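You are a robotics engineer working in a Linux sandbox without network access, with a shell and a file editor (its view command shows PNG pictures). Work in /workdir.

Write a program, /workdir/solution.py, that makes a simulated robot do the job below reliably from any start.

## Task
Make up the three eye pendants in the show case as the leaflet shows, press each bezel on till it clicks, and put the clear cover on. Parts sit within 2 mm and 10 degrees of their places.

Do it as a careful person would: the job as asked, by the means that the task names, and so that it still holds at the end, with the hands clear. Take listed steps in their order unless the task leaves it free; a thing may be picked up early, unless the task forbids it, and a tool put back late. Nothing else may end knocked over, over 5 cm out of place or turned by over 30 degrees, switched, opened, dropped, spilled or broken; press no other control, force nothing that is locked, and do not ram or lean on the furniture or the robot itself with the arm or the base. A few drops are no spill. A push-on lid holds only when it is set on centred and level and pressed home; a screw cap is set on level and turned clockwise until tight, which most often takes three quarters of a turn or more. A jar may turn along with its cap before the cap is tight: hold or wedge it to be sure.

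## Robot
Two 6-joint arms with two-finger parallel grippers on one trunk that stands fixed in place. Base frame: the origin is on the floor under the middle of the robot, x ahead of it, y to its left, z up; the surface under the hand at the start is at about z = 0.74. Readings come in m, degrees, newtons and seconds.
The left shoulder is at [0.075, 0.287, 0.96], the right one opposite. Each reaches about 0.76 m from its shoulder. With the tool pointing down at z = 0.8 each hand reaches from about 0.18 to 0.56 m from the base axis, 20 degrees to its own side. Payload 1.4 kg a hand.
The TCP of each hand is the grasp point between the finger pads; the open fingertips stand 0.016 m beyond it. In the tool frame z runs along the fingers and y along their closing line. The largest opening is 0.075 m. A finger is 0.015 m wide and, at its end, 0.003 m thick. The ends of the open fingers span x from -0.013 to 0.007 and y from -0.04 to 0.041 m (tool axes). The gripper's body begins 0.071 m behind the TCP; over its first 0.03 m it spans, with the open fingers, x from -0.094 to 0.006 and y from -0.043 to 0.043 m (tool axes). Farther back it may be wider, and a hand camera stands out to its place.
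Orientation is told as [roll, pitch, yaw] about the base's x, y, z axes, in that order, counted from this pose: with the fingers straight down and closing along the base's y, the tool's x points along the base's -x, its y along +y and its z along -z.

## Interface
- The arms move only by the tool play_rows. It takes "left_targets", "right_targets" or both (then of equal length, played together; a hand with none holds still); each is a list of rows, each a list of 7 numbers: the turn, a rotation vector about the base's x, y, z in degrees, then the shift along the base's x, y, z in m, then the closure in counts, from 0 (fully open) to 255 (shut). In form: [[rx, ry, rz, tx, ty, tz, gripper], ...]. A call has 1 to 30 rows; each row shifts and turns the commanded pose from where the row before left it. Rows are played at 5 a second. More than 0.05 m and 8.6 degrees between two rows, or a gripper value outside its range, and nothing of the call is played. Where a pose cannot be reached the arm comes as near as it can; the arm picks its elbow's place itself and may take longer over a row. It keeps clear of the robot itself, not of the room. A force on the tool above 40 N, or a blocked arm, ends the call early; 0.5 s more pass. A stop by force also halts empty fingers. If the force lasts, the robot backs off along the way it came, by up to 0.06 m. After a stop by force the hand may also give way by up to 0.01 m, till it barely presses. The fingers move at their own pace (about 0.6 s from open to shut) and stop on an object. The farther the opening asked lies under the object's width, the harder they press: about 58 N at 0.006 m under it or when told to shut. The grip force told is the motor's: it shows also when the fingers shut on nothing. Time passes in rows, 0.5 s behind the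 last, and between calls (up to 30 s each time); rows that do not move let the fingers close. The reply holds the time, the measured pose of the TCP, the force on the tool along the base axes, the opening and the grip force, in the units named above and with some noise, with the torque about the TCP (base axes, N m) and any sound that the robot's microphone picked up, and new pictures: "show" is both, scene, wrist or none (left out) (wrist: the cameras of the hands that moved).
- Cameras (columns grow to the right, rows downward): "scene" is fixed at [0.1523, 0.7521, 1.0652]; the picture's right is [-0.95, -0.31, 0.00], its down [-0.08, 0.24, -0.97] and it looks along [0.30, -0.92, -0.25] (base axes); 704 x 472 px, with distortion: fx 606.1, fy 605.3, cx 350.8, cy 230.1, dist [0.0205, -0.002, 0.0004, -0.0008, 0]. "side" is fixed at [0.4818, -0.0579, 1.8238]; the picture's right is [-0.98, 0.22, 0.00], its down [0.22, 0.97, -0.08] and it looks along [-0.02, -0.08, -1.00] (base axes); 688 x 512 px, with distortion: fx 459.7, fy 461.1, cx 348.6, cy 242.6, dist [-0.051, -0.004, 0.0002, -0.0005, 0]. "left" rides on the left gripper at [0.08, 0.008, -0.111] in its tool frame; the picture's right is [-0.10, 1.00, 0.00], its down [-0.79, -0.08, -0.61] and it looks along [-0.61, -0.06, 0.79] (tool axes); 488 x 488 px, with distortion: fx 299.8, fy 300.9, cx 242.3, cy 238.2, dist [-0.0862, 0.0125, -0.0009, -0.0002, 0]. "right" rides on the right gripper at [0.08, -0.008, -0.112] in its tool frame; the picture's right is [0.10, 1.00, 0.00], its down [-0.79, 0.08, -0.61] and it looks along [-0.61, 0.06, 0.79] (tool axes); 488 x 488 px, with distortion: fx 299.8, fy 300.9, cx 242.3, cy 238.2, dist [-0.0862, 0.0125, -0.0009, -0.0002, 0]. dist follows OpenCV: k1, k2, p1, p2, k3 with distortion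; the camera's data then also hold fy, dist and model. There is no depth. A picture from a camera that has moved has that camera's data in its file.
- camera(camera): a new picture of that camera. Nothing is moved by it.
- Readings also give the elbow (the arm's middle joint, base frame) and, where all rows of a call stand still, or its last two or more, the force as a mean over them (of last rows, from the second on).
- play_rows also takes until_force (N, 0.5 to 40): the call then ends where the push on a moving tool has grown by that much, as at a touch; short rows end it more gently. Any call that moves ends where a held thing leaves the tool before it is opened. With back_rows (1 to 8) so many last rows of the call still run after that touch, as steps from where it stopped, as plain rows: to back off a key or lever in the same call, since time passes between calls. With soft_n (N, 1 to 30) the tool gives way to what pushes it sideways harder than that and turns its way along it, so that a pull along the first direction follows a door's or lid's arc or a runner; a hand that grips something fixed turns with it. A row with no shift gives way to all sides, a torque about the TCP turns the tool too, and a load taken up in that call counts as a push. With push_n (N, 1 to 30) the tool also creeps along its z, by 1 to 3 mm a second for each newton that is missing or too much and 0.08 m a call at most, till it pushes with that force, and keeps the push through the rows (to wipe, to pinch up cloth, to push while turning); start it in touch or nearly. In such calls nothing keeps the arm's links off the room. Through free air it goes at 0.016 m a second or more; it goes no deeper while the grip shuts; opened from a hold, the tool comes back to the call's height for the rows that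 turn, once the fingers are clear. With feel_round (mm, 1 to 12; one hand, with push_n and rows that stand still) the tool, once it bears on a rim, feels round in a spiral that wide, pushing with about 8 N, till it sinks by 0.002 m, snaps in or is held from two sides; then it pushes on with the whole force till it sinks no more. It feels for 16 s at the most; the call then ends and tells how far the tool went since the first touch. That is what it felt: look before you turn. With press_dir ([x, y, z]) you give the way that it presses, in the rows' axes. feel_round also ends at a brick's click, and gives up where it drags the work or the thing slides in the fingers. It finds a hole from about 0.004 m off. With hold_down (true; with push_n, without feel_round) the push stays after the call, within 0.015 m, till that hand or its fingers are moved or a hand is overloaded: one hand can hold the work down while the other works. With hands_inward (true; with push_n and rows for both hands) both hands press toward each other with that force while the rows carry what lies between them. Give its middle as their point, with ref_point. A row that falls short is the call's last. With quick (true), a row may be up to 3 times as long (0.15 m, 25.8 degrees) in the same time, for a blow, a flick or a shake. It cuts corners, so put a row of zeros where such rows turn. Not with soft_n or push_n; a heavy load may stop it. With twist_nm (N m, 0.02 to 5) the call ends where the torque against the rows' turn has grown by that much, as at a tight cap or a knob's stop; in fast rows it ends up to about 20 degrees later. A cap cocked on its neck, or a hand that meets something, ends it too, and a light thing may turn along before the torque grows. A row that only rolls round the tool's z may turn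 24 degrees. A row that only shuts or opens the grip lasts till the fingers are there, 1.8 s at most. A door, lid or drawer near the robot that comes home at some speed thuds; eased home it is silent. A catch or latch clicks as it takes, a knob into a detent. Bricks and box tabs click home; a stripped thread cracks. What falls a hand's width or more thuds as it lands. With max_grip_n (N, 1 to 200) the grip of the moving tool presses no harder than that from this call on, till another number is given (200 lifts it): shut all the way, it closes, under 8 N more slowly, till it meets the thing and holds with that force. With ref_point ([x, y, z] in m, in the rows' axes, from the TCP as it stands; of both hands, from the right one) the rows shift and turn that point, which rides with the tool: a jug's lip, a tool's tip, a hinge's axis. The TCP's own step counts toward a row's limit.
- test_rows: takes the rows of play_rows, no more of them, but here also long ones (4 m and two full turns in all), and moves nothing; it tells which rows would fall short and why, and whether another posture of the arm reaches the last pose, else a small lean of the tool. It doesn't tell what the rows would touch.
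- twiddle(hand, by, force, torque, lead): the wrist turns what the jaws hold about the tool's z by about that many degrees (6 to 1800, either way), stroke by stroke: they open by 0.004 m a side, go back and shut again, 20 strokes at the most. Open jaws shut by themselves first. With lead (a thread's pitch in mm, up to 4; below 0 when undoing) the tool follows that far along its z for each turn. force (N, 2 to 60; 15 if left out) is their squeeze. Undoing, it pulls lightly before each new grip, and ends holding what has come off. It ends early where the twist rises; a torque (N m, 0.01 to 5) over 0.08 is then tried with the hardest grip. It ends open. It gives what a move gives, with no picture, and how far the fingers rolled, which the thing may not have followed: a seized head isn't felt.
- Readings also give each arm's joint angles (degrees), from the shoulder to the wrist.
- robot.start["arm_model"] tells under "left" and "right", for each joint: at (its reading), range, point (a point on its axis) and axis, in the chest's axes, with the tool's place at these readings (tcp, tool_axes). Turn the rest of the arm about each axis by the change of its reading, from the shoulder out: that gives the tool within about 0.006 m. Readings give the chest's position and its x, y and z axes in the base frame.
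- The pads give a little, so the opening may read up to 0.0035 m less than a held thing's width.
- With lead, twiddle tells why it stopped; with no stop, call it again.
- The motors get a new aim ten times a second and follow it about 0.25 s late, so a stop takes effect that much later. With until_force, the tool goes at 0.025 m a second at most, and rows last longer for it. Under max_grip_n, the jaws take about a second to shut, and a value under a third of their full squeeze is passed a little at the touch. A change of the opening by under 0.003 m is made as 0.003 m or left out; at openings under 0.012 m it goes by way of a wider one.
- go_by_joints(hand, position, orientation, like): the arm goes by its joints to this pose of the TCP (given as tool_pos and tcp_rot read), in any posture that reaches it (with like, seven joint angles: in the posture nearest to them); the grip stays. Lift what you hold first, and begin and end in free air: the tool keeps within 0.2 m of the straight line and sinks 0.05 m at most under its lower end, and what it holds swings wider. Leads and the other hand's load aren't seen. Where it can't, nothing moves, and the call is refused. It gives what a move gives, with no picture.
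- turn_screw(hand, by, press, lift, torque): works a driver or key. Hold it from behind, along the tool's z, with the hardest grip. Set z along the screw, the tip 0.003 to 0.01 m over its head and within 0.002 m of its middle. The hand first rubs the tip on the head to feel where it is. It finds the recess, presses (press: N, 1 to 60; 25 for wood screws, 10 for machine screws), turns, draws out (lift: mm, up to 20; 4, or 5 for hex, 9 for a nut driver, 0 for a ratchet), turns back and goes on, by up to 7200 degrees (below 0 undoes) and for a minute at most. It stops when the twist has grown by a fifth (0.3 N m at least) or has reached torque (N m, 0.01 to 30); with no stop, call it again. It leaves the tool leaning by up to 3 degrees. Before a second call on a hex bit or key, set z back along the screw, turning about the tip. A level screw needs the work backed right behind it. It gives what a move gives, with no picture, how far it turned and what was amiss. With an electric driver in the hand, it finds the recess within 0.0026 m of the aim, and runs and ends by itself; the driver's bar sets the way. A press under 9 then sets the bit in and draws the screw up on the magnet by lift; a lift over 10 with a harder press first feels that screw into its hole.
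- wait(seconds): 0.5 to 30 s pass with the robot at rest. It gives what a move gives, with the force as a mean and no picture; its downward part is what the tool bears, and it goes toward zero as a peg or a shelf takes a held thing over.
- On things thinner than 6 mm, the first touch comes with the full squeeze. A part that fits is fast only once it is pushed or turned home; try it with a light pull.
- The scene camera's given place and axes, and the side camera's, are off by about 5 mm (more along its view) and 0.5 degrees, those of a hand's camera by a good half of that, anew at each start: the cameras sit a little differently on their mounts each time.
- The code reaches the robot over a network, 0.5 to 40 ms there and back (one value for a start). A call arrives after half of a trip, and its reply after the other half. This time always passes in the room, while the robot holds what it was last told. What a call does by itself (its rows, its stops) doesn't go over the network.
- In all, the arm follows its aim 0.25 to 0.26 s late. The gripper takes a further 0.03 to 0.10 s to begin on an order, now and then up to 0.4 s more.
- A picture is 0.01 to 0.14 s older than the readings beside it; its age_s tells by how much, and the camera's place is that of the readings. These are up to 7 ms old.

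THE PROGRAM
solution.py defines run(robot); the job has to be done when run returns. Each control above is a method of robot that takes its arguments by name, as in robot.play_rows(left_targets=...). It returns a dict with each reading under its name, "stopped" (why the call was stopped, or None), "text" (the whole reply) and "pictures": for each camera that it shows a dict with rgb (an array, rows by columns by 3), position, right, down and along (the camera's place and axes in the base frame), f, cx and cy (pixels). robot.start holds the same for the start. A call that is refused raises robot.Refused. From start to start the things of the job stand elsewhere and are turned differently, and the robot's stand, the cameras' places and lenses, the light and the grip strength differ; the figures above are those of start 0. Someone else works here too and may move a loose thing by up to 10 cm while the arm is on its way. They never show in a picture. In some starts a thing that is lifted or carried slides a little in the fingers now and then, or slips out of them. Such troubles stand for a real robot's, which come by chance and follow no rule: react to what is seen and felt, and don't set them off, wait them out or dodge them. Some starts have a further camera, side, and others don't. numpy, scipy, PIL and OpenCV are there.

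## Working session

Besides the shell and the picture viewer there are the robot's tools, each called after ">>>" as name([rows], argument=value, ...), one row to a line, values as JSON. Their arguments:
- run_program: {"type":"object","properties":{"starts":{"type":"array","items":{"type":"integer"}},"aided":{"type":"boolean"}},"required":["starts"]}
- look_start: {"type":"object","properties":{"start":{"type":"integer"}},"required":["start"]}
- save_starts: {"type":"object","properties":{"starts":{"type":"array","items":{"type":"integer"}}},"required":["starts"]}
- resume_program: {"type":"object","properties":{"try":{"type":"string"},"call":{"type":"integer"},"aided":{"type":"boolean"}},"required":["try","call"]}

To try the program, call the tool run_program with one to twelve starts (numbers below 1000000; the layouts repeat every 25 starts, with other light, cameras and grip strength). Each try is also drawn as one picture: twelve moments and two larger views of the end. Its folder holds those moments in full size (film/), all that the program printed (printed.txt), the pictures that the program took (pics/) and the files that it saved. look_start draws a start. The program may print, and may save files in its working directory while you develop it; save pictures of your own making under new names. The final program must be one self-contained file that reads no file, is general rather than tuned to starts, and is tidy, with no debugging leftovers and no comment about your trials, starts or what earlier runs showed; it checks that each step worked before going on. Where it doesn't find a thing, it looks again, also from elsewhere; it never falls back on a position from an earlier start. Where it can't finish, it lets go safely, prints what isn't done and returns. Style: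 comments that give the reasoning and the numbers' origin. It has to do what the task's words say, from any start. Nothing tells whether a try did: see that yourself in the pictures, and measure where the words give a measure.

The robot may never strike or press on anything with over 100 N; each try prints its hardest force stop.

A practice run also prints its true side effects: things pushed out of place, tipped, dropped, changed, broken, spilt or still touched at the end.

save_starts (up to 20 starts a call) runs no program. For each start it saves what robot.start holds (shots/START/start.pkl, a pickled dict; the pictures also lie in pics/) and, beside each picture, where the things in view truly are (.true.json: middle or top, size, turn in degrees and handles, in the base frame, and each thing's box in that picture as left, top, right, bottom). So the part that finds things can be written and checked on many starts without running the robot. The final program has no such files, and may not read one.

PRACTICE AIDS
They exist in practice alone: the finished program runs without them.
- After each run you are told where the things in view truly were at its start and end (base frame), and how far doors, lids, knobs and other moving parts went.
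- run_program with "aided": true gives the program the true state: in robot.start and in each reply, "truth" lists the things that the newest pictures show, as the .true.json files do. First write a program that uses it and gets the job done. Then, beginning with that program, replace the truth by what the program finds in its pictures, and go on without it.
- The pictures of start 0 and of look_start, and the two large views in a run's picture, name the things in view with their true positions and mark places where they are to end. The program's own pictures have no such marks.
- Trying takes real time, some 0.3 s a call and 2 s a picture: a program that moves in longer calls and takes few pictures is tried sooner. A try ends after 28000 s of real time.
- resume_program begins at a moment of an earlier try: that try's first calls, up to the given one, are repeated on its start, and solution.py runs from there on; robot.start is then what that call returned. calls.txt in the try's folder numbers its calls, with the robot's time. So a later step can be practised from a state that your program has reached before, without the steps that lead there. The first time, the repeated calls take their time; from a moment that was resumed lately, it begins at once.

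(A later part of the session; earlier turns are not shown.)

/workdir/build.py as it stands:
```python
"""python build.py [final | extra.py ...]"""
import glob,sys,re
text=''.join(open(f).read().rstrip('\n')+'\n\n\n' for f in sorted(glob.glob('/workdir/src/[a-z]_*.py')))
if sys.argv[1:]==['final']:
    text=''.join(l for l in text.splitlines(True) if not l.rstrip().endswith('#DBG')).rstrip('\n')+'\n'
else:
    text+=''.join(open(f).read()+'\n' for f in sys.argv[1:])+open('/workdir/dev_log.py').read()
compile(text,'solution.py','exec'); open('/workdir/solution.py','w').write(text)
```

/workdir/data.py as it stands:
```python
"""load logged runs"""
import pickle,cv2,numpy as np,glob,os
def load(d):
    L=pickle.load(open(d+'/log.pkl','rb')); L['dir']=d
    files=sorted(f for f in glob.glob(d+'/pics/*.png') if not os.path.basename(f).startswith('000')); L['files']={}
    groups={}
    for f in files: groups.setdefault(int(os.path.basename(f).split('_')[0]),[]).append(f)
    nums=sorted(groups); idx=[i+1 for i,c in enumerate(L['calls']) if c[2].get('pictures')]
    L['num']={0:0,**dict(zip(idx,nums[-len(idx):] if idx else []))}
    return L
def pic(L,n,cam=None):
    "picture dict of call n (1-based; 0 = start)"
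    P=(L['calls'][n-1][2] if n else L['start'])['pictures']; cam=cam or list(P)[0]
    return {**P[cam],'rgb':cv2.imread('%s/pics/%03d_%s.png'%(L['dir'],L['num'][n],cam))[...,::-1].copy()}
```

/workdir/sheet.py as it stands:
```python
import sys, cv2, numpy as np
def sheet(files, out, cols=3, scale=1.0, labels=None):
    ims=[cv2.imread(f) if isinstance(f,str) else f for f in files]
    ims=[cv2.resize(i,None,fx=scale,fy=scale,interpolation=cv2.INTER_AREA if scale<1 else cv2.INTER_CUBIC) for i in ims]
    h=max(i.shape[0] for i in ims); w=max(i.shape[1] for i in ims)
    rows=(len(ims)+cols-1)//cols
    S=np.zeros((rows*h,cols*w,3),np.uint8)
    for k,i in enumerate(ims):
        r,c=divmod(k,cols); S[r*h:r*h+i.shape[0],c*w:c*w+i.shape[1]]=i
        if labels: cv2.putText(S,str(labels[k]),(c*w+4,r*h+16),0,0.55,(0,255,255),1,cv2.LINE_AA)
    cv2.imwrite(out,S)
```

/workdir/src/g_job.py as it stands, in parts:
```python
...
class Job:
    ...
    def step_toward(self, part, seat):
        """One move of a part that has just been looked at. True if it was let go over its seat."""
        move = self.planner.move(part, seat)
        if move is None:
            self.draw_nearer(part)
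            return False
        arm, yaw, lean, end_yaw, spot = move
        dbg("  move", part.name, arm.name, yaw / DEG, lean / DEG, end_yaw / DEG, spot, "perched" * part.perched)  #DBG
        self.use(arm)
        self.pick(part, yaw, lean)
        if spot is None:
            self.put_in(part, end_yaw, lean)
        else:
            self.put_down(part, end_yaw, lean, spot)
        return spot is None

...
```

```bash
cd /workdir; cat src/f_plan.py; cat dev.py pv.py why.py
```

```text
# ---------------------------------------------------------------- planning a move

YAWS, LEANS = np.arange(0, 360, 10) * DEG, np.arange(5, 56, 5) * DEG
# Places where a part may be put down between two moves: both arms reach the middle ones.
SPOTS = np.array([(x, y, TABLE) for x in np.arange(0.30, 0.57, 0.0375) for y in np.arange(-0.44, 0.45, 0.04)])
# The jaws come down this much wider than what they take.
ROOM = 14 * MM


def grip_pose(yaw, lean, point):
    """Tool pose with the fingertips level with this point, and the pads' middles just above it."""
    axes = hand_axes(yaw, lean)
    ahead = (4 * MM * np.cos(1.2 * np.asarray(lean)) ** 2)[..., None] * level(yaw)
    return frame(axes, point - ahead - axes @ TIP)


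def near_body(poses):
    """Whether the camera or the wrist comes as near the trunk as test_rows was found to refuse."""
    camera, wrist = [poses[..., 0, :3] @ point + poses[..., 0, 3] for point in ([0.09, 0, -0.111], -LINKS[5])]
    return (camera < 0.198) | (wrist < 0.205)


def view_posture(rig, arm, point, swing=0, lean=0, clearance=0.08):
    """A posture that shows the point clear of the fingers, from close by and about this swing and lean."""
    swings, leans, distances = [grid.ravel() for grid in np.meshgrid(
        np.arange(-60, 61, 10) * DEG, np.arange(-15, 51, 5) * DEG, np.arange(0.16, 0.5, 0.02))]
    axes = hand_axes(heading(point - SHOULDER * [1, arm.side, 1]) + swings, leans)
    # 16 degrees off the tool's z is half way between the fingertips and the picture's edge.
    in_tool = rig.mount(arm)[:3, 3] + np.outer(distances, turn(Y, -16 * DEG) @ Z)
    poses = frame(axes, point - np.einsum("nij,nj->ni", axes, in_tool))
    q = solve_joints(arm.side, poses) - rig.error(arm, arm.q)
    able = in_range(q) & ~near_body(poses) & (q[:, 2] < 155 * DEG) & (poses[:, 2, 3] > TABLE + TIP[2] + clearance)
    cost = ((swings - swing) / (20 * DEG)) ** 2 + ((leans - lean) / (10 * DEG)) ** 2 + 40 * distances
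    if not able.any():
        raise Trouble(f"the {arm.name} camera cannot get a look there")
    return np.clip(rig.joints(arm, poses[np.argmin(np.where(able, cost, np.inf))]), LOWEST, HIGHEST)


class Planner:
    """Chooses grips by what the arms reach and what stands on the table."""
    STEP, SHAPE, PLANE = 3 * MM, (280, 520), frame(origin=(0.5, 0, TABLE + 3 * MM))

    def __init__(self, rig, arms, parts):
        self.rig, self.arms, self.parts = rig, arms, parts
        self.bare = np.zeros(self.SHAPE, bool)      # where bare table has been seen
        self.failures = []                          # (arm, point, yaw, lean) of grips that went wrong
        self.heights = self.clutter = None

    def cells(self, points):
        at = np.round((points[..., :2] - self.PLANE[:2, 3]) / self.STEP).astype(int) + np.array(self.SHAPE) // 2
        return np.clip(at, 0, np.array(self.SHAPE) - 1)

    def patch(self, points):
        """The cells under the hull of these points."""
        hull = cv2.convexHull(np.int32(self.cells(points)[:, ::-1]))
        return cv2.fillConvexPoly(np.zeros(self.SHAPE, np.uint8), hull, 1) > 0

    def see(self, view, round_part=None):
        """Add the bare table that a view shows. Round the given part it overrules earlier views."""
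        pixels = view.from_above(self.PLANE, self.SHAPE, self.STEP)
        if round_part:
            self.bare &= ~(self.patch(round_part.pose[:3, 3] + 0.06 * level(ROUND)) & view.shows(pixels))
        self.bare |= view.share(pixels, view.has["table"]) > 0.6

    def draw(self, handled):
        """Map the heights of everything but the handled part and what lies beneath it in its seat."""
        self.clutter = cv2.morphologyEx(np.uint8(~self.bare), cv2.MORPH_OPEN, np.ones((2, 2))) > 0
        margin, case = 3 * MM, self.rig.case
        things = [carry(case, box_corners(BASE_HALF + margin, 0, BASE_TOP - MM)),
                  carry(case, box_corners(PAD_HALF + margin, 0, PAD_TOP))]
        for part in self.parts:
            pose = case @ part.home if part.seated else part.pose
            if pose is None or part.seated and (part.home[0, 3] == handled.home[0, 3] or handled.kind == "cover"):
                continue
            if part is handled:
                self.clutter &= ~self.patch(carry(pose, part.shape(6 * MM)))
                if part.kind == "back":
                    self.clutter &= ~self.patch(carry(pose, LUG + 9 * MM * level(ROUND)))
                if part.kind == "cover":
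                    self.clutter &= ~self.patch(carry(pose, box_corners(COVER_HALF, 0, 0)))
                continue
            things.append(carry(pose, part.shape(margin)))
            if part.kind == "cover":
                things.append(carry(pose, box_corners(COVER_HALF + 2 * margin, 0, COVER_TOP)))
        # What is not known is at least as high as the drying board.
        self.heights = self.clutter * 8 * MM
        for points in things:
            self.heights = np.maximum(self.heights, self.patch(points) * (points[:, 2].max() - TABLE))

    def costs(self, arm, points, opening):
        """For each point, yaw and lean, the cost of setting the fingertips there; infinite if it can't be."""
        yaws, leans = np.meshgrid(YAWS, LEANS, indexing="ij")
        points = np.reshape(points, (-1, 1, 1, 3))
        poses = grip_pose(yaws, leans, points)
        q = solve_joints(arm.side, poses) - self.rig.error(arm, arm.q)
        elbow, pitch, tilt, roll = np.moveaxis(q[..., 2:], -1, 0) / DEG
        # A stretched elbow and a leaning hand are less exact; the limits leave room to correct.
        cost = (np.maximum(0, 65 - elbow) / 20) ** 2 + (leans / (30 * DEG)) ** 2 + (roll / 80) ** 2 + (tilt / 30) ** 2
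        able = in_range(q) & (np.abs(roll) < 100) & (pitch < 76) & (elbow < 157) & ~near_body(poses)
        outline = hand_outline(opening)
        hand = np.einsum("nij,pj->npi", poses[able][:, :3, :3], outline) + poses[able][:, None, :3, 3]
        rows, columns = np.moveaxis(self.cells(hand), -1, 0)
        above = hand[..., 2] - TABLE - 0.04 * norm(outline - TIP * [1, 0, 1], axis=1) * (outline[:, 2] < 0.01)
        depth = np.maximum(self.heights[rows, columns] - above - 0.1 * MM, 0) / MM
        fingers = outline[:, 0] < 0.01
        # A fingertip that lands on something does no harm and is noticed; the camera must touch nothing.
        # Unknown things may be as high as the clay horns, 40 mm.
        cost[able] += (np.minimum(3 * depth.max(1), 9) + 4 * (depth > 0).sum(1) ** 0.5
                       + np.where(depth[:, ~fingers].any(1), np.inf, 0)
                       + 3 * (self.clutter[rows, columns] & (above < 0.045))[:, ~fingers].any(1))
        for other, point, yaw, lean in self.failures:
            if other is arm:
                near = norm(points[..., :2] - point[:2], axis=-1) < 0.025
                cost += 6 * near * np.exp(-(wrap(yaws - yaw) / (30 * DEG)) ** 2 - ((leans - lean) / (20 * DEG)) ** 2)
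        return np.where(able, cost, np.inf)

    def touch(self, part, point, opening, busy):
        """The best (arm, yaw, lean) to touch a part in the case. Changing from the busy arm costs a little."""
        self.draw(part)
        costs = np.array([self.costs(arm, point, opening)[0] + 0.7 * (arm is not busy) for arm in self.arms])
        arm, yaw, lean = np.unravel_index(costs.argmin(), costs.shape)
        if not np.isfinite(costs.min()):
            raise Trouble(f"no arm reaches the {part.name} in the case")
        return self.arms[arm], YAWS[yaw], LEANS[lean]

    def grip_costs(self, part, facing):
        """What the part itself adds, for each yaw and lean, while its x has this heading."""
        cost = np.zeros((len(YAWS), len(LEANS)))
        if part.kind == "back":         # a finger must not meet the lug
            cost[np.abs(np.sin(YAWS - facing)) < np.sin(42 * DEG)] = np.inf
        if part.kind == "eye":          # a finger that leans much gets less of the low rim
            cost += np.maximum(0, LEANS / DEG - 30) / 5
        return cost

    def room(self, part):
        """For each spot and heading of the part, whether the table is free there."""
        footprint = (square(0.1, 0.01) * (*(COVER_HALF + 0.012) / 0.1, 0) if part.kind == "cover"
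                     else np.vstack([level(ROUND) * radius for radius in (0.008, 0.018, 0.028, 0.038)]))
        rows, columns = np.moveaxis(self.cells(SPOTS[:, None, None] + footprint @ turn(Z, YAWS).mT), -1, 0)
        return ~self.heights[rows, columns].any(-1)

    def move(self, part, seat):
        """The next move that takes the part toward this seat, or just to a free spot if seat is None.

        It gives (arm, yaw at the pick, lean, yaw at the end, spot or None for the seat), or None if no
        hand can take the part. The hand keeps its lean, so that the part stays level, and turns about
        the upright. Where one move doesn't do, the first leaves the part where a second will.
        """
        self.draw(part)
        count, opening, facing = len(YAWS), 2 * part.radius + ROOM, heading(part.pose[:3, 0])
        ahead = (np.arange(count)[:, None] + np.arange(count)) % count      # [turn, yaw] -> yaw after it
        own = self.grip_costs(part, facing)
        if part.perched:        # close along the line that it is tilted about
            own += (30 * (level(YAWS + np.pi / 2) @ part.pose[:3, 2]) ** 2 * 4)[:, None]
        picks = [self.costs(arm, part.grip_point + 2 * MM * Z * part.perched, opening)[0] + own for arm in self.arms]
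        turns, total = np.zeros(count), np.full(1, np.inf)
        if seat is not None:
            period = {"back": 2 * np.pi, "cover": np.pi}.get(part.kind, 10 * DEG)
            turns[np.abs(wrap(YAWS - heading(seat[:3, 0]) + facing, period)) > 5.01 * DEG] = np.inf
            ends = [self.costs(arm, carry(seat, part.grip_height * Z), opening - 4 * MM)[0] for arm in self.arms]
            total = np.array([pick + end[ahead] + turns[:, None, None] for pick, end in zip(picks, ends)])
            if part.perched:
                total[:] = np.inf
        best = total.min()
        if best > 7:
            room = np.roll(self.room(part), -round(facing / YAWS[1]), 1)      # [spot, turn]
            spots, room = SPOTS[room.any(1)], room[room.any(1)]
            stops = [self.costs(arm, spots + part.grip_height * Z, opening) for arm in self.arms]
            later = np.zeros(room.shape)
            if seat is not None:
                for first in range(count):
                    rest = np.nonzero(np.isfinite(np.roll(turns, -first)))[0]
                    end = [end[ahead[rest]].min(0) + self.grip_costs(part, facing + YAWS[first]) for end in ends]
                    later[:, first] = np.min([(stop + e).min((1, 2)) for stop, e in zip(stops, end)], 0)
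            # Where no second move would do, a third may; it has most choice from the table's middle.
            later = np.minimum(later, 40 + 30 * norm(spots[:, :2] - (0.4, 0), axis=1)[:, None])
            later += np.where(room, 3 + 3 * norm(spots - part.pose[:3, 3], axis=1)[:, None], np.inf)
            staged = np.array([np.float32(pick) + np.float32(stop)[:, ahead] + np.float32(later)[..., None, None]
                               for pick, stop in zip(picks, stops)])
            if staged.size and staged.min() < best:
                arm, spot, change, yaw, lean = np.unravel_index(staged.argmin(), staged.shape)
                dbg("   plan", best, "staged", staged.min(), "pick", picks[arm][yaw, lean], "later", later[spot, change])  #DBG
                return self.arms[arm], YAWS[yaw], LEANS[lean], YAWS[ahead[change, yaw]], spots[spot]
        if not np.isfinite(best):
            return None
        arm, change, yaw, lean = np.unravel_index(total.argmin(), total.shape)
        dbg("   plan", best, "pick", picks[arm][yaw, lean])  #DBG
        return self.arms[arm], YAWS[yaw], LEANS[lean], YAWS[ahead[change, yaw]], None

    def refuge(self, arm, part, lean, facing):
        """The best (yaw, spot) to put a held part down. facing is its heading for a yaw of 0."""
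        self.draw(part)
        room = np.roll(self.room(part), -round(facing / YAWS[1]), 1)
        costs = self.costs(arm, SPOTS + part.grip_height * Z, 2 * part.radius + ROOM)[..., np.abs(LEANS - lean).argmin()]
        costs = np.where(room, costs + 10 * norm(SPOTS - self.rig.tool(arm)[:3, 3], axis=1)[:, None], np.inf)
        if not np.isfinite(costs.min()):
            raise Trouble(f"there is no free spot for the {part.name}")
        spot, yaw = np.unravel_index(costs.argmin(), costs.shape)
        return YAWS[yaw], SPOTS[spot]

    def stretch(self, part):
        """For a part beyond every grip: (arm, tool pose, pull) to draw it nearer with the shut fingers.

        Rolled on its side the hand can lean much farther before its camera meets the table.
        """
        self.draw(part)
        arm = min(self.arms, key=lambda arm: norm(part.pose[:3, 3] - SHOULDER * [1, arm.side, 1]))
        out = heading(part.pose[:3, 3] - SHOULDER * [1, arm.side, 1])
        pulls = -0.075 * level(out + np.array([0, 20, -20, 40, -40]) * DEG)
        track = part.shape(4 * MM) + part.pose[:3, 3]
        pull = min(pulls, key=lambda pull: (self.heights[self.patch(np.vstack([track, track + pull]))] > 0).sum() // 20)
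        swings, leans, rolls = [grid.ravel() * DEG for grid in np.meshgrid(
            np.arange(-20, 21, 10), np.arange(20, 66, 2.5), np.arange(-90, 91, 15))]
        axes = hand_axes(out + swings, leans) @ turn(Z, rolls)
        top = part.pose[:3, 3] + (COVER_TOP if part.kind == "cover" else 6 * MM) * Z
        # On a bezel or an eye the tips hook in a little beyond the middle; on the cover they stay short of the knob.
        poses = frame(axes, top + level(out) * (-0.02 if part.kind == "cover" else 3 * MM) - axes @ (TIP[2] * Z))
        outline = np.vstack([hand_outline(0), box_corners((0.05, 0.043), -0.101, -0.071) - 0.044 * X])
        outline = outline[outline[:, 2] < -0.015]
        clearance = np.inf
        for share in (0, 0.5, 1):
            hand = np.einsum("nij,pj->npi", axes, outline) + poses[:, None, :3, 3] + share * pull
            rows, columns = np.moveaxis(self.cells(hand), -1, 0)
            clearance = np.minimum(clearance, (hand[..., 2] - TABLE - self.heights[rows, columns]).min(1))
        q = solve_joints(arm.side, poses) - self.rig.error(arm, arm.q)
        merit = np.minimum(clearance, 0.02) / MM + np.minimum(q[:, 2] / DEG, 45) - np.abs(rolls) / DEG / 30
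        merit[~in_range(q) | (clearance < 3 * MM)] = -np.inf
        if not np.isfinite(merit.max()):
            raise Trouble(f"the {part.name} is out of reach")
        dbg("   stretch", *(np.array([swings, leans, rolls])[:, merit.argmax()] / DEG), clearance[merit.argmax()] * 1e3, q[merit.argmax()] / DEG)  #DBG
        return arm, poses[merit.argmax()], pull
"""offline helpers: program namespace + rebuilding rig/views from logs"""
import glob,sys,os,pickle,cv2,numpy as np
from data import *
from sheet import sheet
np.set_printoptions(precision=2,suppress=True,linewidth=190)
def dbg(*a,**k): pass
for f in sorted(glob.glob('/workdir/src/[a-z]_*.py')): exec(compile(open(f).read(),f,'exec'))
class Stub:
    def __init__(s,L): s.start=L['start']
def rebuild(L):
    robot=Stub(L); arms={n:Arm(robot,n) for n in('left','right')}; rig=Rig(robot,arms.values()); views=[]
    for n,(name,kw,r) in enumerate(L['calls'],1):
        if 'time' in r:
            for a in arms.values(): a.read(r)
        for c in r.get('pictures',{}):
            if c in arms: v=View(rig,arms[c],pic(L,n,c)); v.n=n; v.truth=r.get('truth',[]); views.append(v)
    return rig,arms,views
def show(v,fits=(),sc=2,mask=None,crop=None,gain=150):
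    im=np.clip(255*np.clip(v.image[...,::-1]*gain/255,0,1)**.8,0,255).astype(np.uint8); im=cv2.resize(im,None,fx=sc,fy=sc,interpolation=cv2.INTER_CUBIC)
    if mask is not None: cv2.drawContours(im,cv2.findContours(cv2.resize(mask.astype(np.uint8),None,fx=sc,fy=sc,interpolation=0),1,1)[0],-1,(255,255,0))
    for f in fits:
        for p,u,m,s in zip(*f.trace):
            if s: cv2.circle(im,tuple(np.round(((p+.5)*sc-.5)*8).astype(int)),8,(0,255,0) if u and abs(m)<.8 else (255,0,255),-1,cv2.LINE_AA,3)
    if crop is not None: im=cv2.getRectSubPix(im,(int(crop[2]*sc),int(crop[3]*sc)),(float(crop[0]*sc),float(crop[1]*sc)))
    return im
def truths(L):
    "all truth entries seen, by name"
    out={}
    for r in [L['start']]+[c[2] for c in L['calls']]:
        for t in r.get('truth',[]): out.setdefault((t['name'],tuple(np.round(t['centre'],2))),t)
    return list(out.values())
def calibrated(d):
    L=load(d); rig,arms,views=rebuild(L); rig.state,rig.doubt=[x.copy() for x in pickle.load(open('/workdir/tmp/rigs.pkl','rb'))[d]]
    for v in views: v.hand=v.hand_mask()
    return L,rig,arms,views
KEYS=['back gold','eye green','back silver','eye blue','back black','eye orange','cover','bezel gold','bezel silver','bezel black']
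def true_parts(L):
    "key -> truth; order of the truth lists gives the colour (needs all in view somewhere)"
    lists=[r['truth'] for r in [L['start']]+[c[2] for c in L['calls']] if r.get('truth')]
    key=lambda t:(t['name'],tuple(np.round(t['centre'],2)))
    out={}
    for name,keys in(('locket back',KEYS[0:6:2]),('locket eye',KEYS[1:6:2]),('snap bezel',KEYS[7:]),('case cover',['cover']),('show case',['case'])):
        items={key(t):t for l in lists for t in l if t['name']==name}
        before={k:set() for k in items}
        for l in lists:
            ks=[key(t) for t in l if t['name']==name]
            for i,k in enumerate(ks): before[k]|=set(ks[:i])
        for _ in range(3):
            for k in before: before[k]|=set().union(*[before[j] for j in before[k]])
        for kk,k in zip(keys,sorted(items,key=lambda k:len(before[k]))): out[kk]=items[k]
    return out
def replay(d):
    "views with the rig state that the run had then"
    L=load(d); rig,arms,views=rebuild(L); S={n:k['rig'] for n,a,k in L['notes'] if 'rig' in k}
    def each():
        for v in views:
            if v.n in S: rig.state=S[v.n].copy()
            v.hand=v.hand_mask(); yield v
    return L,rig,each()
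"python pv.py dir n1 n2 ... [-c cx,cy,w,h] [-s scale] [-k cols]: montage of a run's pictures"
import sys,glob,cv2,numpy as np
from sheet import sheet
from data import *
a=sys.argv[1:]; o={'-c':'244,170,300,300','-s':'1.3','-k':'4'}
for k in o:
    if k in a: i=a.index(k); o[k]=a[i+1]; del a[i:i+2]
cx,cy,w,h=map(int,o['-c'].split(',')); ims=[]; L=load(a[0])
for n in a[1:]:
    im=cv2.getRectSubPix(pic(L,int(n))['rgb'][...,::-1].copy(),(w,h),(cx,cy)).astype(float)
    ims.append(np.clip(255*(im/np.percentile(im,99.5))**.75,0,255).astype(np.uint8))
sheet(ims,'tmp/s.png',int(o['-k']),float(o['-s']),a[1:])
import sys
from data import *
for d in sys.argv[1:]:
    L=load(d)
    for n,(name,k,r) in enumerate(L['calls'],1):
        t=[l for l in r['text'].split('\n') if not l.startswith(('time','left_','right_','chest','right joints','stops so far','left joints','picture','The right','The left')) and l.strip()]
        if t and name!='camera': h='left' if 'left_targets' in k else 'right'; print(d[-7:],n,' | '.join(t)[:330],r.get(h+'_joint angles'),r.get(h+'_tool_pos'),r.get(h+'_wrist_force'))
```

```bash
cd /workdir; sed -i 's/"perched" \* part.perched/"perched" * bool(part.perched)/' src/g_job.py; python build.py; ls runs/017_start9; cat data.py
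```

```text
calls.txt
film
film.png
log.pkl
out.txt
pics
printed.txt
solution.py
"""load logged runs"""
import pickle,cv2,numpy as np,glob,os
def load(d):
    L=pickle.load(open(d+'/log.pkl','rb')); L['dir']=d
    files=sorted(f for f in glob.glob(d+'/pics/*.png') if not os.path.basename(f).startswith('000')); L['files']={}
    groups={}
    for f in files: groups.setdefault(int(os.path.basename(f).split('_')[0]),[]).append(f)
    nums=sorted(groups); idx=[i+1 for i,c in enumerate(L['calls']) if c[2].get('pictures')]
    L['num']={0:0,**dict(zip(idx,nums[-len(idx):] if idx else []))}
    return L
def pic(L,n,cam=None):
    "picture dict of call n (1-based; 0 = start)"
    P=(L['calls'][n-1][2] if n else L['start'])['pictures']; cam=cam or list(P)[0]
    return {**P[cam],'rgb':cv2.imread('%s/pics/%03d_%s.png'%(L['dir'],L['num'][n],cam))[...,::-1].copy()}
```

>>> run_program(starts=[9], aided=true)

```text
start 9: the program ran to its end; ended at 632 s after 415 calls; force stops 0; side effects: none; picture: runs/018_start9/film.png
truly, at the start (base frame, m): show case middle [0.377, 0.059, 0.755], turned 103.0 degrees; locket back middle [0.452, -0.114, 0.744], turned 102.0 degrees; locket eye middle [0.372, 0.327, 0.746], turned 29.0 degrees; locket back middle [0.499, -0.23, 0.744], turned 13.0 degrees; locket eye middle [0.381, 0.234, 0.746], turned -145.0 degrees; locket back middle [0.524, -0.013, 0.744], turned -49.0 degrees; locket eye middle [0.529, 0.147, 0.746], turned -50.0 degrees; case cover middle [0.676, 0.368, 0.766], turned 122.0 degrees; snap bezel middle [0.566, -0.189, 0.745], turned 78.0 degrees; snap bezel middle [0.264, -0.02, 0.745], turned 137.0 degrees; snap bezel middle [0.502, -0.347, 0.745], turned -146.0 degrees; drying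 board middle [0.46, 0.285, 0.747], turned -90.0 degrees
truly, at the end (base frame, m): show case middle [0.377, 0.059, 0.755], turned 103.0 degrees; locket back middle [0.388, 0.004, 0.77], turned 101.0 degrees; locket eye middle [0.372, 0.327, 0.746], turned 29.0 degrees; locket back middle [0.375, 0.058, 0.77], turned 100.0 degrees; locket eye middle [0.381, 0.234, 0.746], turned -145.0 degrees; locket back middle [0.524, -0.013, 0.744], turned -49.0 degrees; locket eye middle [0.529, 0.147, 0.746], turned -50.0 degrees; case cover middle [0.676, 0.368, 0.766], turned 122.0 degrees; snap bezel middle [0.566, -0.189, 0.745], turned 78.0 degrees; snap bezel middle [0.264, -0.02, 0.745], turned 137.0 degrees; snap bezel middle [0.502, -0.347, 0.745], turned -146.0 degrees; drying board middle [0.46, 0.285, 0.747], turned -90.0 degrees; clay horn middle [0.45, 0.53, 0.76], turned -90.0 degrees; clay horn middle [0.508, 0.53, 0.76], turned -90.0 degrees; clay horn middle [0.566, 0.53, 0.76], turned -90.0 degrees; dragon eye middle [0.45, 0.655, 0.75], turned -65.0 degrees
Stopped, because the left arm was stopped: stopped in row 1 (left hand): the held thing left the tool; the commanded pose is now the measured one. Not done: silver back, black back, green eye, blue eye, orange eye, gold bezel, silver bezel, black bezel, cover.
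```

```bash
cd /workdir; tail -n +27 runs/018_start9/out.txt | cut -c1-190 | head -150
```

```text
55    perch 2.25 -0.57 1.0 0.97 0.97
55    examine orange eye 0.97 1 [528.41 162.14 740.23] 0.0
55 fit_in gold back
59    examine gold back 0.94 0.67 [ 463.95 -103.88  735.37] 104.0
59    plan 24.94 pick 23.87
59   move gold back right 30.0 30.0 30.0 None 
62    track 0.85 0.42 [-1.24  0.26  3.05]
63     aim 0 [ 1.41 -0.58] 12.79
66    track 0.85 0.36 [-1.46 -0.84  0.94]
66    straddle [ 3.82 -0.97 -0.03] -0.13 -0.78 [-1.9  0.1  4.6]
68     aim 0 [-0.32 -0.84] 17.34
71    track 0.83 0.4 [-0.64  0.59  0.04]
71    straddle [ 0.76 -0.88 -0.02] -0.15 -0.86 [-2.5 -1.   4.3]
72    gripped 37.8 22.9
74    in hand 0.85 0.16 [ 0.35  0.25  0.    0.32 -0.26 -0.03] 37.8
76    still 0.93 [-0.05  0.37 -0.03] 37.8
76    case 0.78 286 surprise 0.96 [ 0.11 -0.11  0.18 -0.11 -0.28 -0.96]
77     aim 0 [ 0.2  -0.37  0.2  -0.37] 6.38
78    landed [ 0.87  0.54 -0.13  0.87  0.54 -0.13] [-0.6 -2.2  2. ]
83    case 0.89 275 surprise 1.28 [-0.06 -0.28  0.18  1.72  0.81  0.17]
83    patch 1.49
83   check gold back [ 1.07  0.19 -0.  ]
83 fit_in silver back
86    examine silver back 0.67 0.79 [ 507.56 -227.64  737.95] 16.0
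86    plan 15.8 pick 15.05
86   move silver back right 330.0 25.0 60.0 None 
89    track 0.98 0.9 [-2.55  2.14  3.48]
90     aim 0 [-0.57 -0.65] 13.45
93    track 0.9 0.9 [-1.74  1.18  0.45]
93    straddle [-3.41 -1.94 -0.06] -2.78 -0.9 [-0.4  0.2  2.4]
94    gripped 37.5 20.7
96    in hand 0.6 0.48 [-0.17 -0.16  3.    1.17 -0.44 -0.06] 37.5
98    still 0.94 [-1.24  0.79 -0.07] 37.5
98 TROUBLE the silver back has slid in the jaws
101     aim 0 [-1.54 -0.28] 13.61
105 fit_in silver back
108    examine silver back 0.52 0.78 [371.8  -80.41 739.48] 76.0
110    examine silver back 0.77 0.76 [371.95 -80.65 739.8 ] 75.0
110    plan 8.59 pick 8.47
110   move silver back left 300.0 10.0 330.0 None 
114    track 0.9 0.67 [-0.08 -2.85  2.37]
115     aim 0 [0.08 0.41] 12.42
118    track 0.88 0.55 [-1.67  0.41  0.72]
118    straddle [-0.05  1.72 -0.05] -1.36 1.54 [-1.4  2.4  1.7]
119    gripped 37.5 22.2
121    in hand 0.71 0.42 [-0.07 -0.14 -4.    0.22  0.08 -0.  ] 37.5
123    still 0.76 [-0.26  0.26  0.01] 37.5
123    case 0.86 178 surprise 1.17 [-0.03 -0.06 -0.43 -0.66  0.79 -0.51]
124     aim 0 [-2.99  0.25 -2.99  0.25] 9.85
125     aim 1 [ 0.19 -1.15  0.19 -1.15] 11.13
126     aim 2 [ 1.06 -2.01  1.06 -2.01] 7.72
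127     aim 3 [-2.11 -0.73 -2.11 -0.73] 7.88
128     aim 4 [-0.13 -1.57 -0.13 -1.57] 7.26
129     aim 5 [-1.34 -0.62 -1.34 -0.62] 7.62
130    landed [-1.21 -0.45 -0.7  -1.21 -0.45 -0.7 ] [-2.2  0.8  1.4]
135    case 0.99 235 surprise 0.91 [-0.06 -0.06  0.17  0.89 -0.92  0.23]
135    patch 0.0
135   check silver back None
135 TROUBLE the silver back has not dropped into its place
137 fit_in silver back
142    perch 2.95 29.18 0.81 0.79 0.02
142    examine silver back 0.81 0.32 [380.74  69.37 769.18] 0.02
142    plan inf staged 3.85 pick 0.17 later 3.57
142   move silver back left 290.0 5.0 0.0 [0.45 0.16 0.74] perched
145    track 0.79 0.06 [0.2  2.13 1.93]
146     aim 0 [ 0.26 -0.56] 13.74
148    track 0.75 0.1 [-0.36  2.07 -0.03]
148    straddle [3.07 0.09 0.54] 0.54 31.63 [-0.9  0.2  0.1]
149    gripped 34.0 22.0
152     aim 0 [ 0.64 -1.27] 12.3
156 fit_in silver back
161    examine silver back 0.58 0.43 [458.86 158.9  739.03] 175.0
161    plan 11.92 pick 11.65
161   move silver back left 40.0 15.0 330.0 None 
164    track 0.75 0.74 [-1.45 -1.61  1.52]
165     aim 0 [-0.02  1.32] 13.42
168    track 0.81 0.53 [-1.23 -0.99 -0.25]
168    straddle [-0.66  1.76 -0.05] -2.21 -1.91 [-1.4  1.3  3.2]
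169    gripped 37.5 22.1
171    in hand 0.71 0.43 [-0.26  0.36  1.    0.03 -0.04 -0.01] 37.5
173    still 0.85 [ 0.18  0.74 -0.02] 37.5
173    case 0.87 189 surprise 1.0 [ 0.05  0.04  0.01  1.01 -0.67 -0.78]
174     aim 0 [-0.4   0.82 -0.4   0.82] 7.01
175     aim 1 [0.64 0.37 0.64 0.37] 8.31
176    landed [ 0.42  0.13 -0.47  0.42  0.13 -0.47] [-0.8  2.5  1.8]
181    case 0.97 234 surprise 0.68 [-0.07 -0.07  0.16  0.32 -0.13  0.37]
181    patch 0.0
181   check silver back None
181 TROUBLE the silver back has not dropped into its place
183 fit_in silver back
188    perch 25.73 40.67 0.75 0.88 0.01
188    examine silver back 0.75 0.26 [379.66  68.65 780.67] 2.39
188    plan inf staged 4.84 pick 0.91 later 3.74
188   move silver back left 320.0 5.0 10.0 [0.45 0.16 0.74] perched
191    track 0.69 0.09 [ 0.47  6.68 -2.1 ]
192     aim 0 [-1.62 -0.41] 13.13
194    track 0.75 0.14 [-1.75  1.84 -2.05]
194    straddle [ 2.61 -1.53  1.34] 1.34 37.86 [ 0.5 -0.4  0.5]
195    gripped 0.0 21.1
195 TROUBLE the jaws shut to 0 mm, which is not the silver back
197 fit_in silver back
202    perch 8.91 40.46 0.77 0.81 0.0
202    examine silver back 0.77 0.21 [379.92  69.75 780.46] -0.0
202    plan inf staged 7.14 pick 2.89 later 4.11
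202   move silver back left 230.0 5.0 310.0 [0.45 0.16 0.74] perched
205    track 0.67 0.22 [ 5.62 -0.21 -0.19]
206     aim 0 [-2.38 -0.53] 13.48
207     aim 1 [-1.24 -1.6 ] 15.36
209    track 0.65 0.03 [-0.47  6.42 -1.13]
209    straddle [ 6.23  3.04 -0.37] -0.37 38.77 [-0.6 -0.3  0.4]
211     aim 0 [ 0.67 -0.98] 10.64
213    track 0.65 0.04 [ 0.08  0.25 -0.18]
213    straddle [ 1.1   0.61 -0.14] -0.14 38.82 [0.1 1.  0. ]
214    gripped 0.0 3.6
214 TROUBLE the jaws shut to 0 mm, which is not the silver back
216 fit_in silver back
221    perch 18.33 39.36 0.79 0.92 0.02
221    examine silver back 0.79 0.23 [380.84  70.17 779.36] 1.14
221    plan inf staged 5.83 pick 1.48 later 4.28
221   move silver back right 310.0 5.0 50.0 [ 0.37 -0.08  0.74] perched
225    track 0.65 0.01 [-1.11  3.83 -2.39]
226     aim 0 [-0.9  -1.61] 14.28
228    track 0.69 0.08 [-4.75  0.45 -2.89]
228    straddle [4.19 1.63 3.46] 3.46 37.54 [-1.4 -1.   0.7]
230     aim 0 [0.16 0.16] 12.51
232    track 0.62 0.12 [ 0.1   0.06 -0.59]
232    straddle [ 0.39 -0.67  0.84] 0.84 34.33 [-1.7 -1.9  0.9]
233    gripped 0.0 10.4
233 TROUBLE the jaws shut to 0 mm, which is not the silver back
235 fit_in silver back
238    perch 30.89 43.6 0.79 0.71 0.0
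238    examine silver back 0.79 0.36 [378.22  62.61 783.6 ] -2.61
238    plan inf staged 9.02 pick 3.79 later 4.62
238   move silver back left 40.0 5.0 40.0 [0.45 0.16 0.74] perched
242    track 0.71 0.05 [-0.02  1.75 -1.07]
243     aim 0 [ 0.17 -0.65] 13.77
245    track 0.62 -0.03 [-5.16  1.8  -3.05]
245    straddle [ 2.72 -5.23  2.94] 2.94 42.42 [ 0.5 -0.7  0.3]
247     aim 0 [0.83 0.23] 10.89
249    track 0.55 0.21 [ 3.19 -2.62  2.  ]
249    straddle [-0.52  4.75 -3.15] -3.15 38.33 [-1.3  0.6  0.9]
251     aim 0 [-0.77  1.54] 15.53
253    track 0.62 0.2 [ 0.76 -0.05 -1.32]
253    straddle [-0.16  1.83  1.76] 1.76 41.92 [-0.1  0.2  1.1]
254    gripped 0.0 19.3
254 TROUBLE the jaws shut to 0 mm, which is not the silver back
256 fit_in silver back
261    perch 21.39 40.66 0.75 0.85 0.02
261    examine silver back 0.75 0.21 [380.63  68.94 780.66] 1.28
261    plan inf staged 7.99 pick 2.17 later 5.05
```

View /workdir/runs/018_start9/film.png

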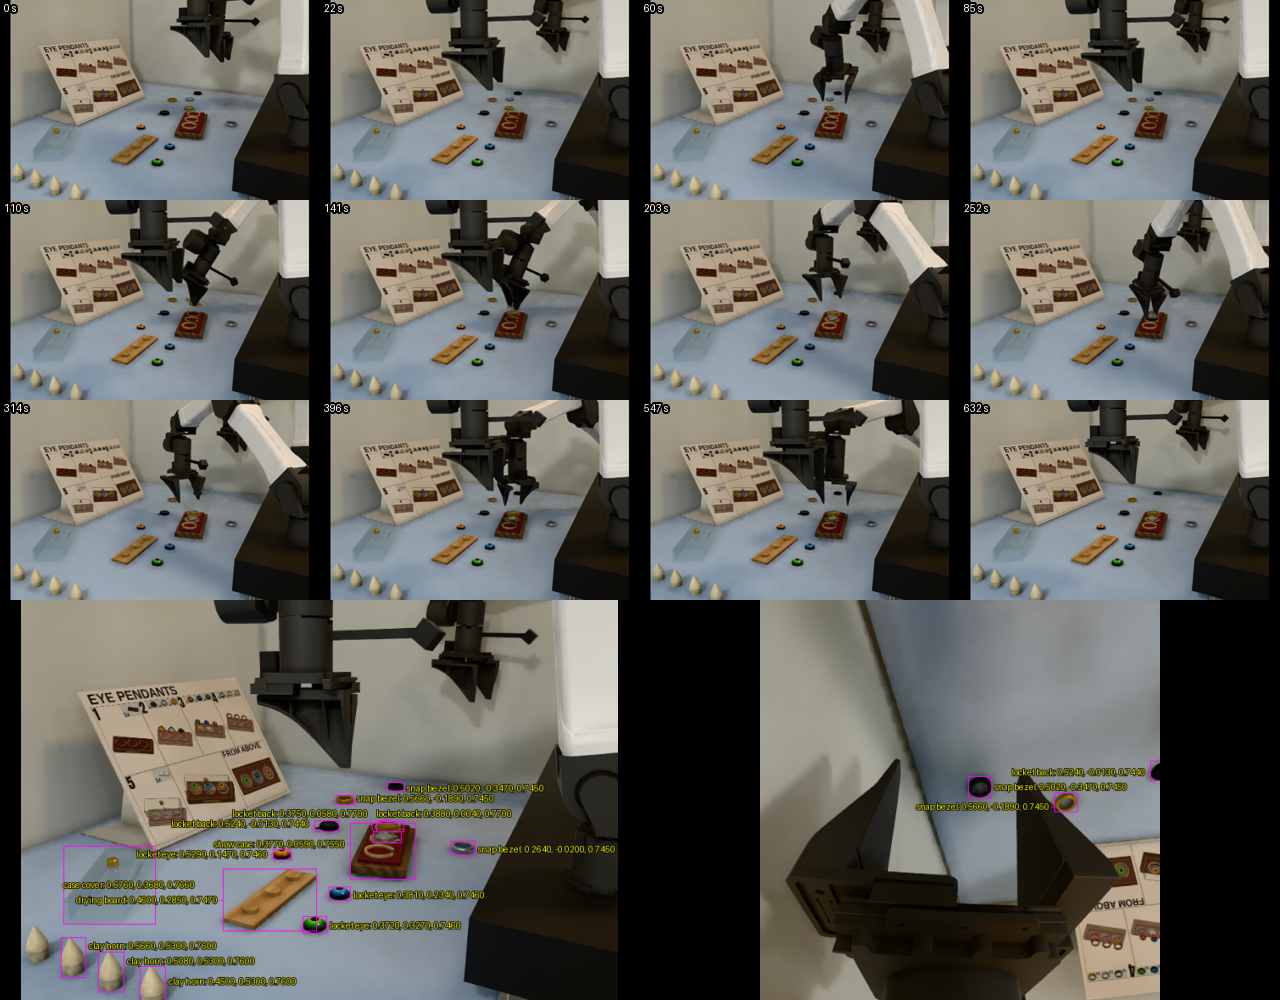

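```bash
cd /workdir; python pv.py runs/018_start9 83 135 181 142 86 93 96 98 -c 244,150,300,300 -s 1.3 -k 4; sed -n 176,400p runs/018_start9/out.txt | grep -E "TROUBLE|check|cpu" | cut -c1-200
```

```text
269 TROUBLE the jaws shut to 0 mm, which is not the silver back
286 TROUBLE the jaws shut to 0 mm, which is not the silver back
306 TROUBLE the jaws shut to 0 mm, which is not the silver back
323 TROUBLE the jaws shut to 34 mm, which is not the silver back
370 TROUBLE the jaws shut to 0 mm, which is not the silver back
382 TROUBLE the jaws shut to 0 mm, which is not the silver back
400 TROUBLE the jaws shut to 0 mm, which is not the silver back
414 TROUBLE the left arm was stopped: stopped in row 1 (left hand): the held thing left the tool; the commanded pose is now the measured one
415 cpu 32.91
```

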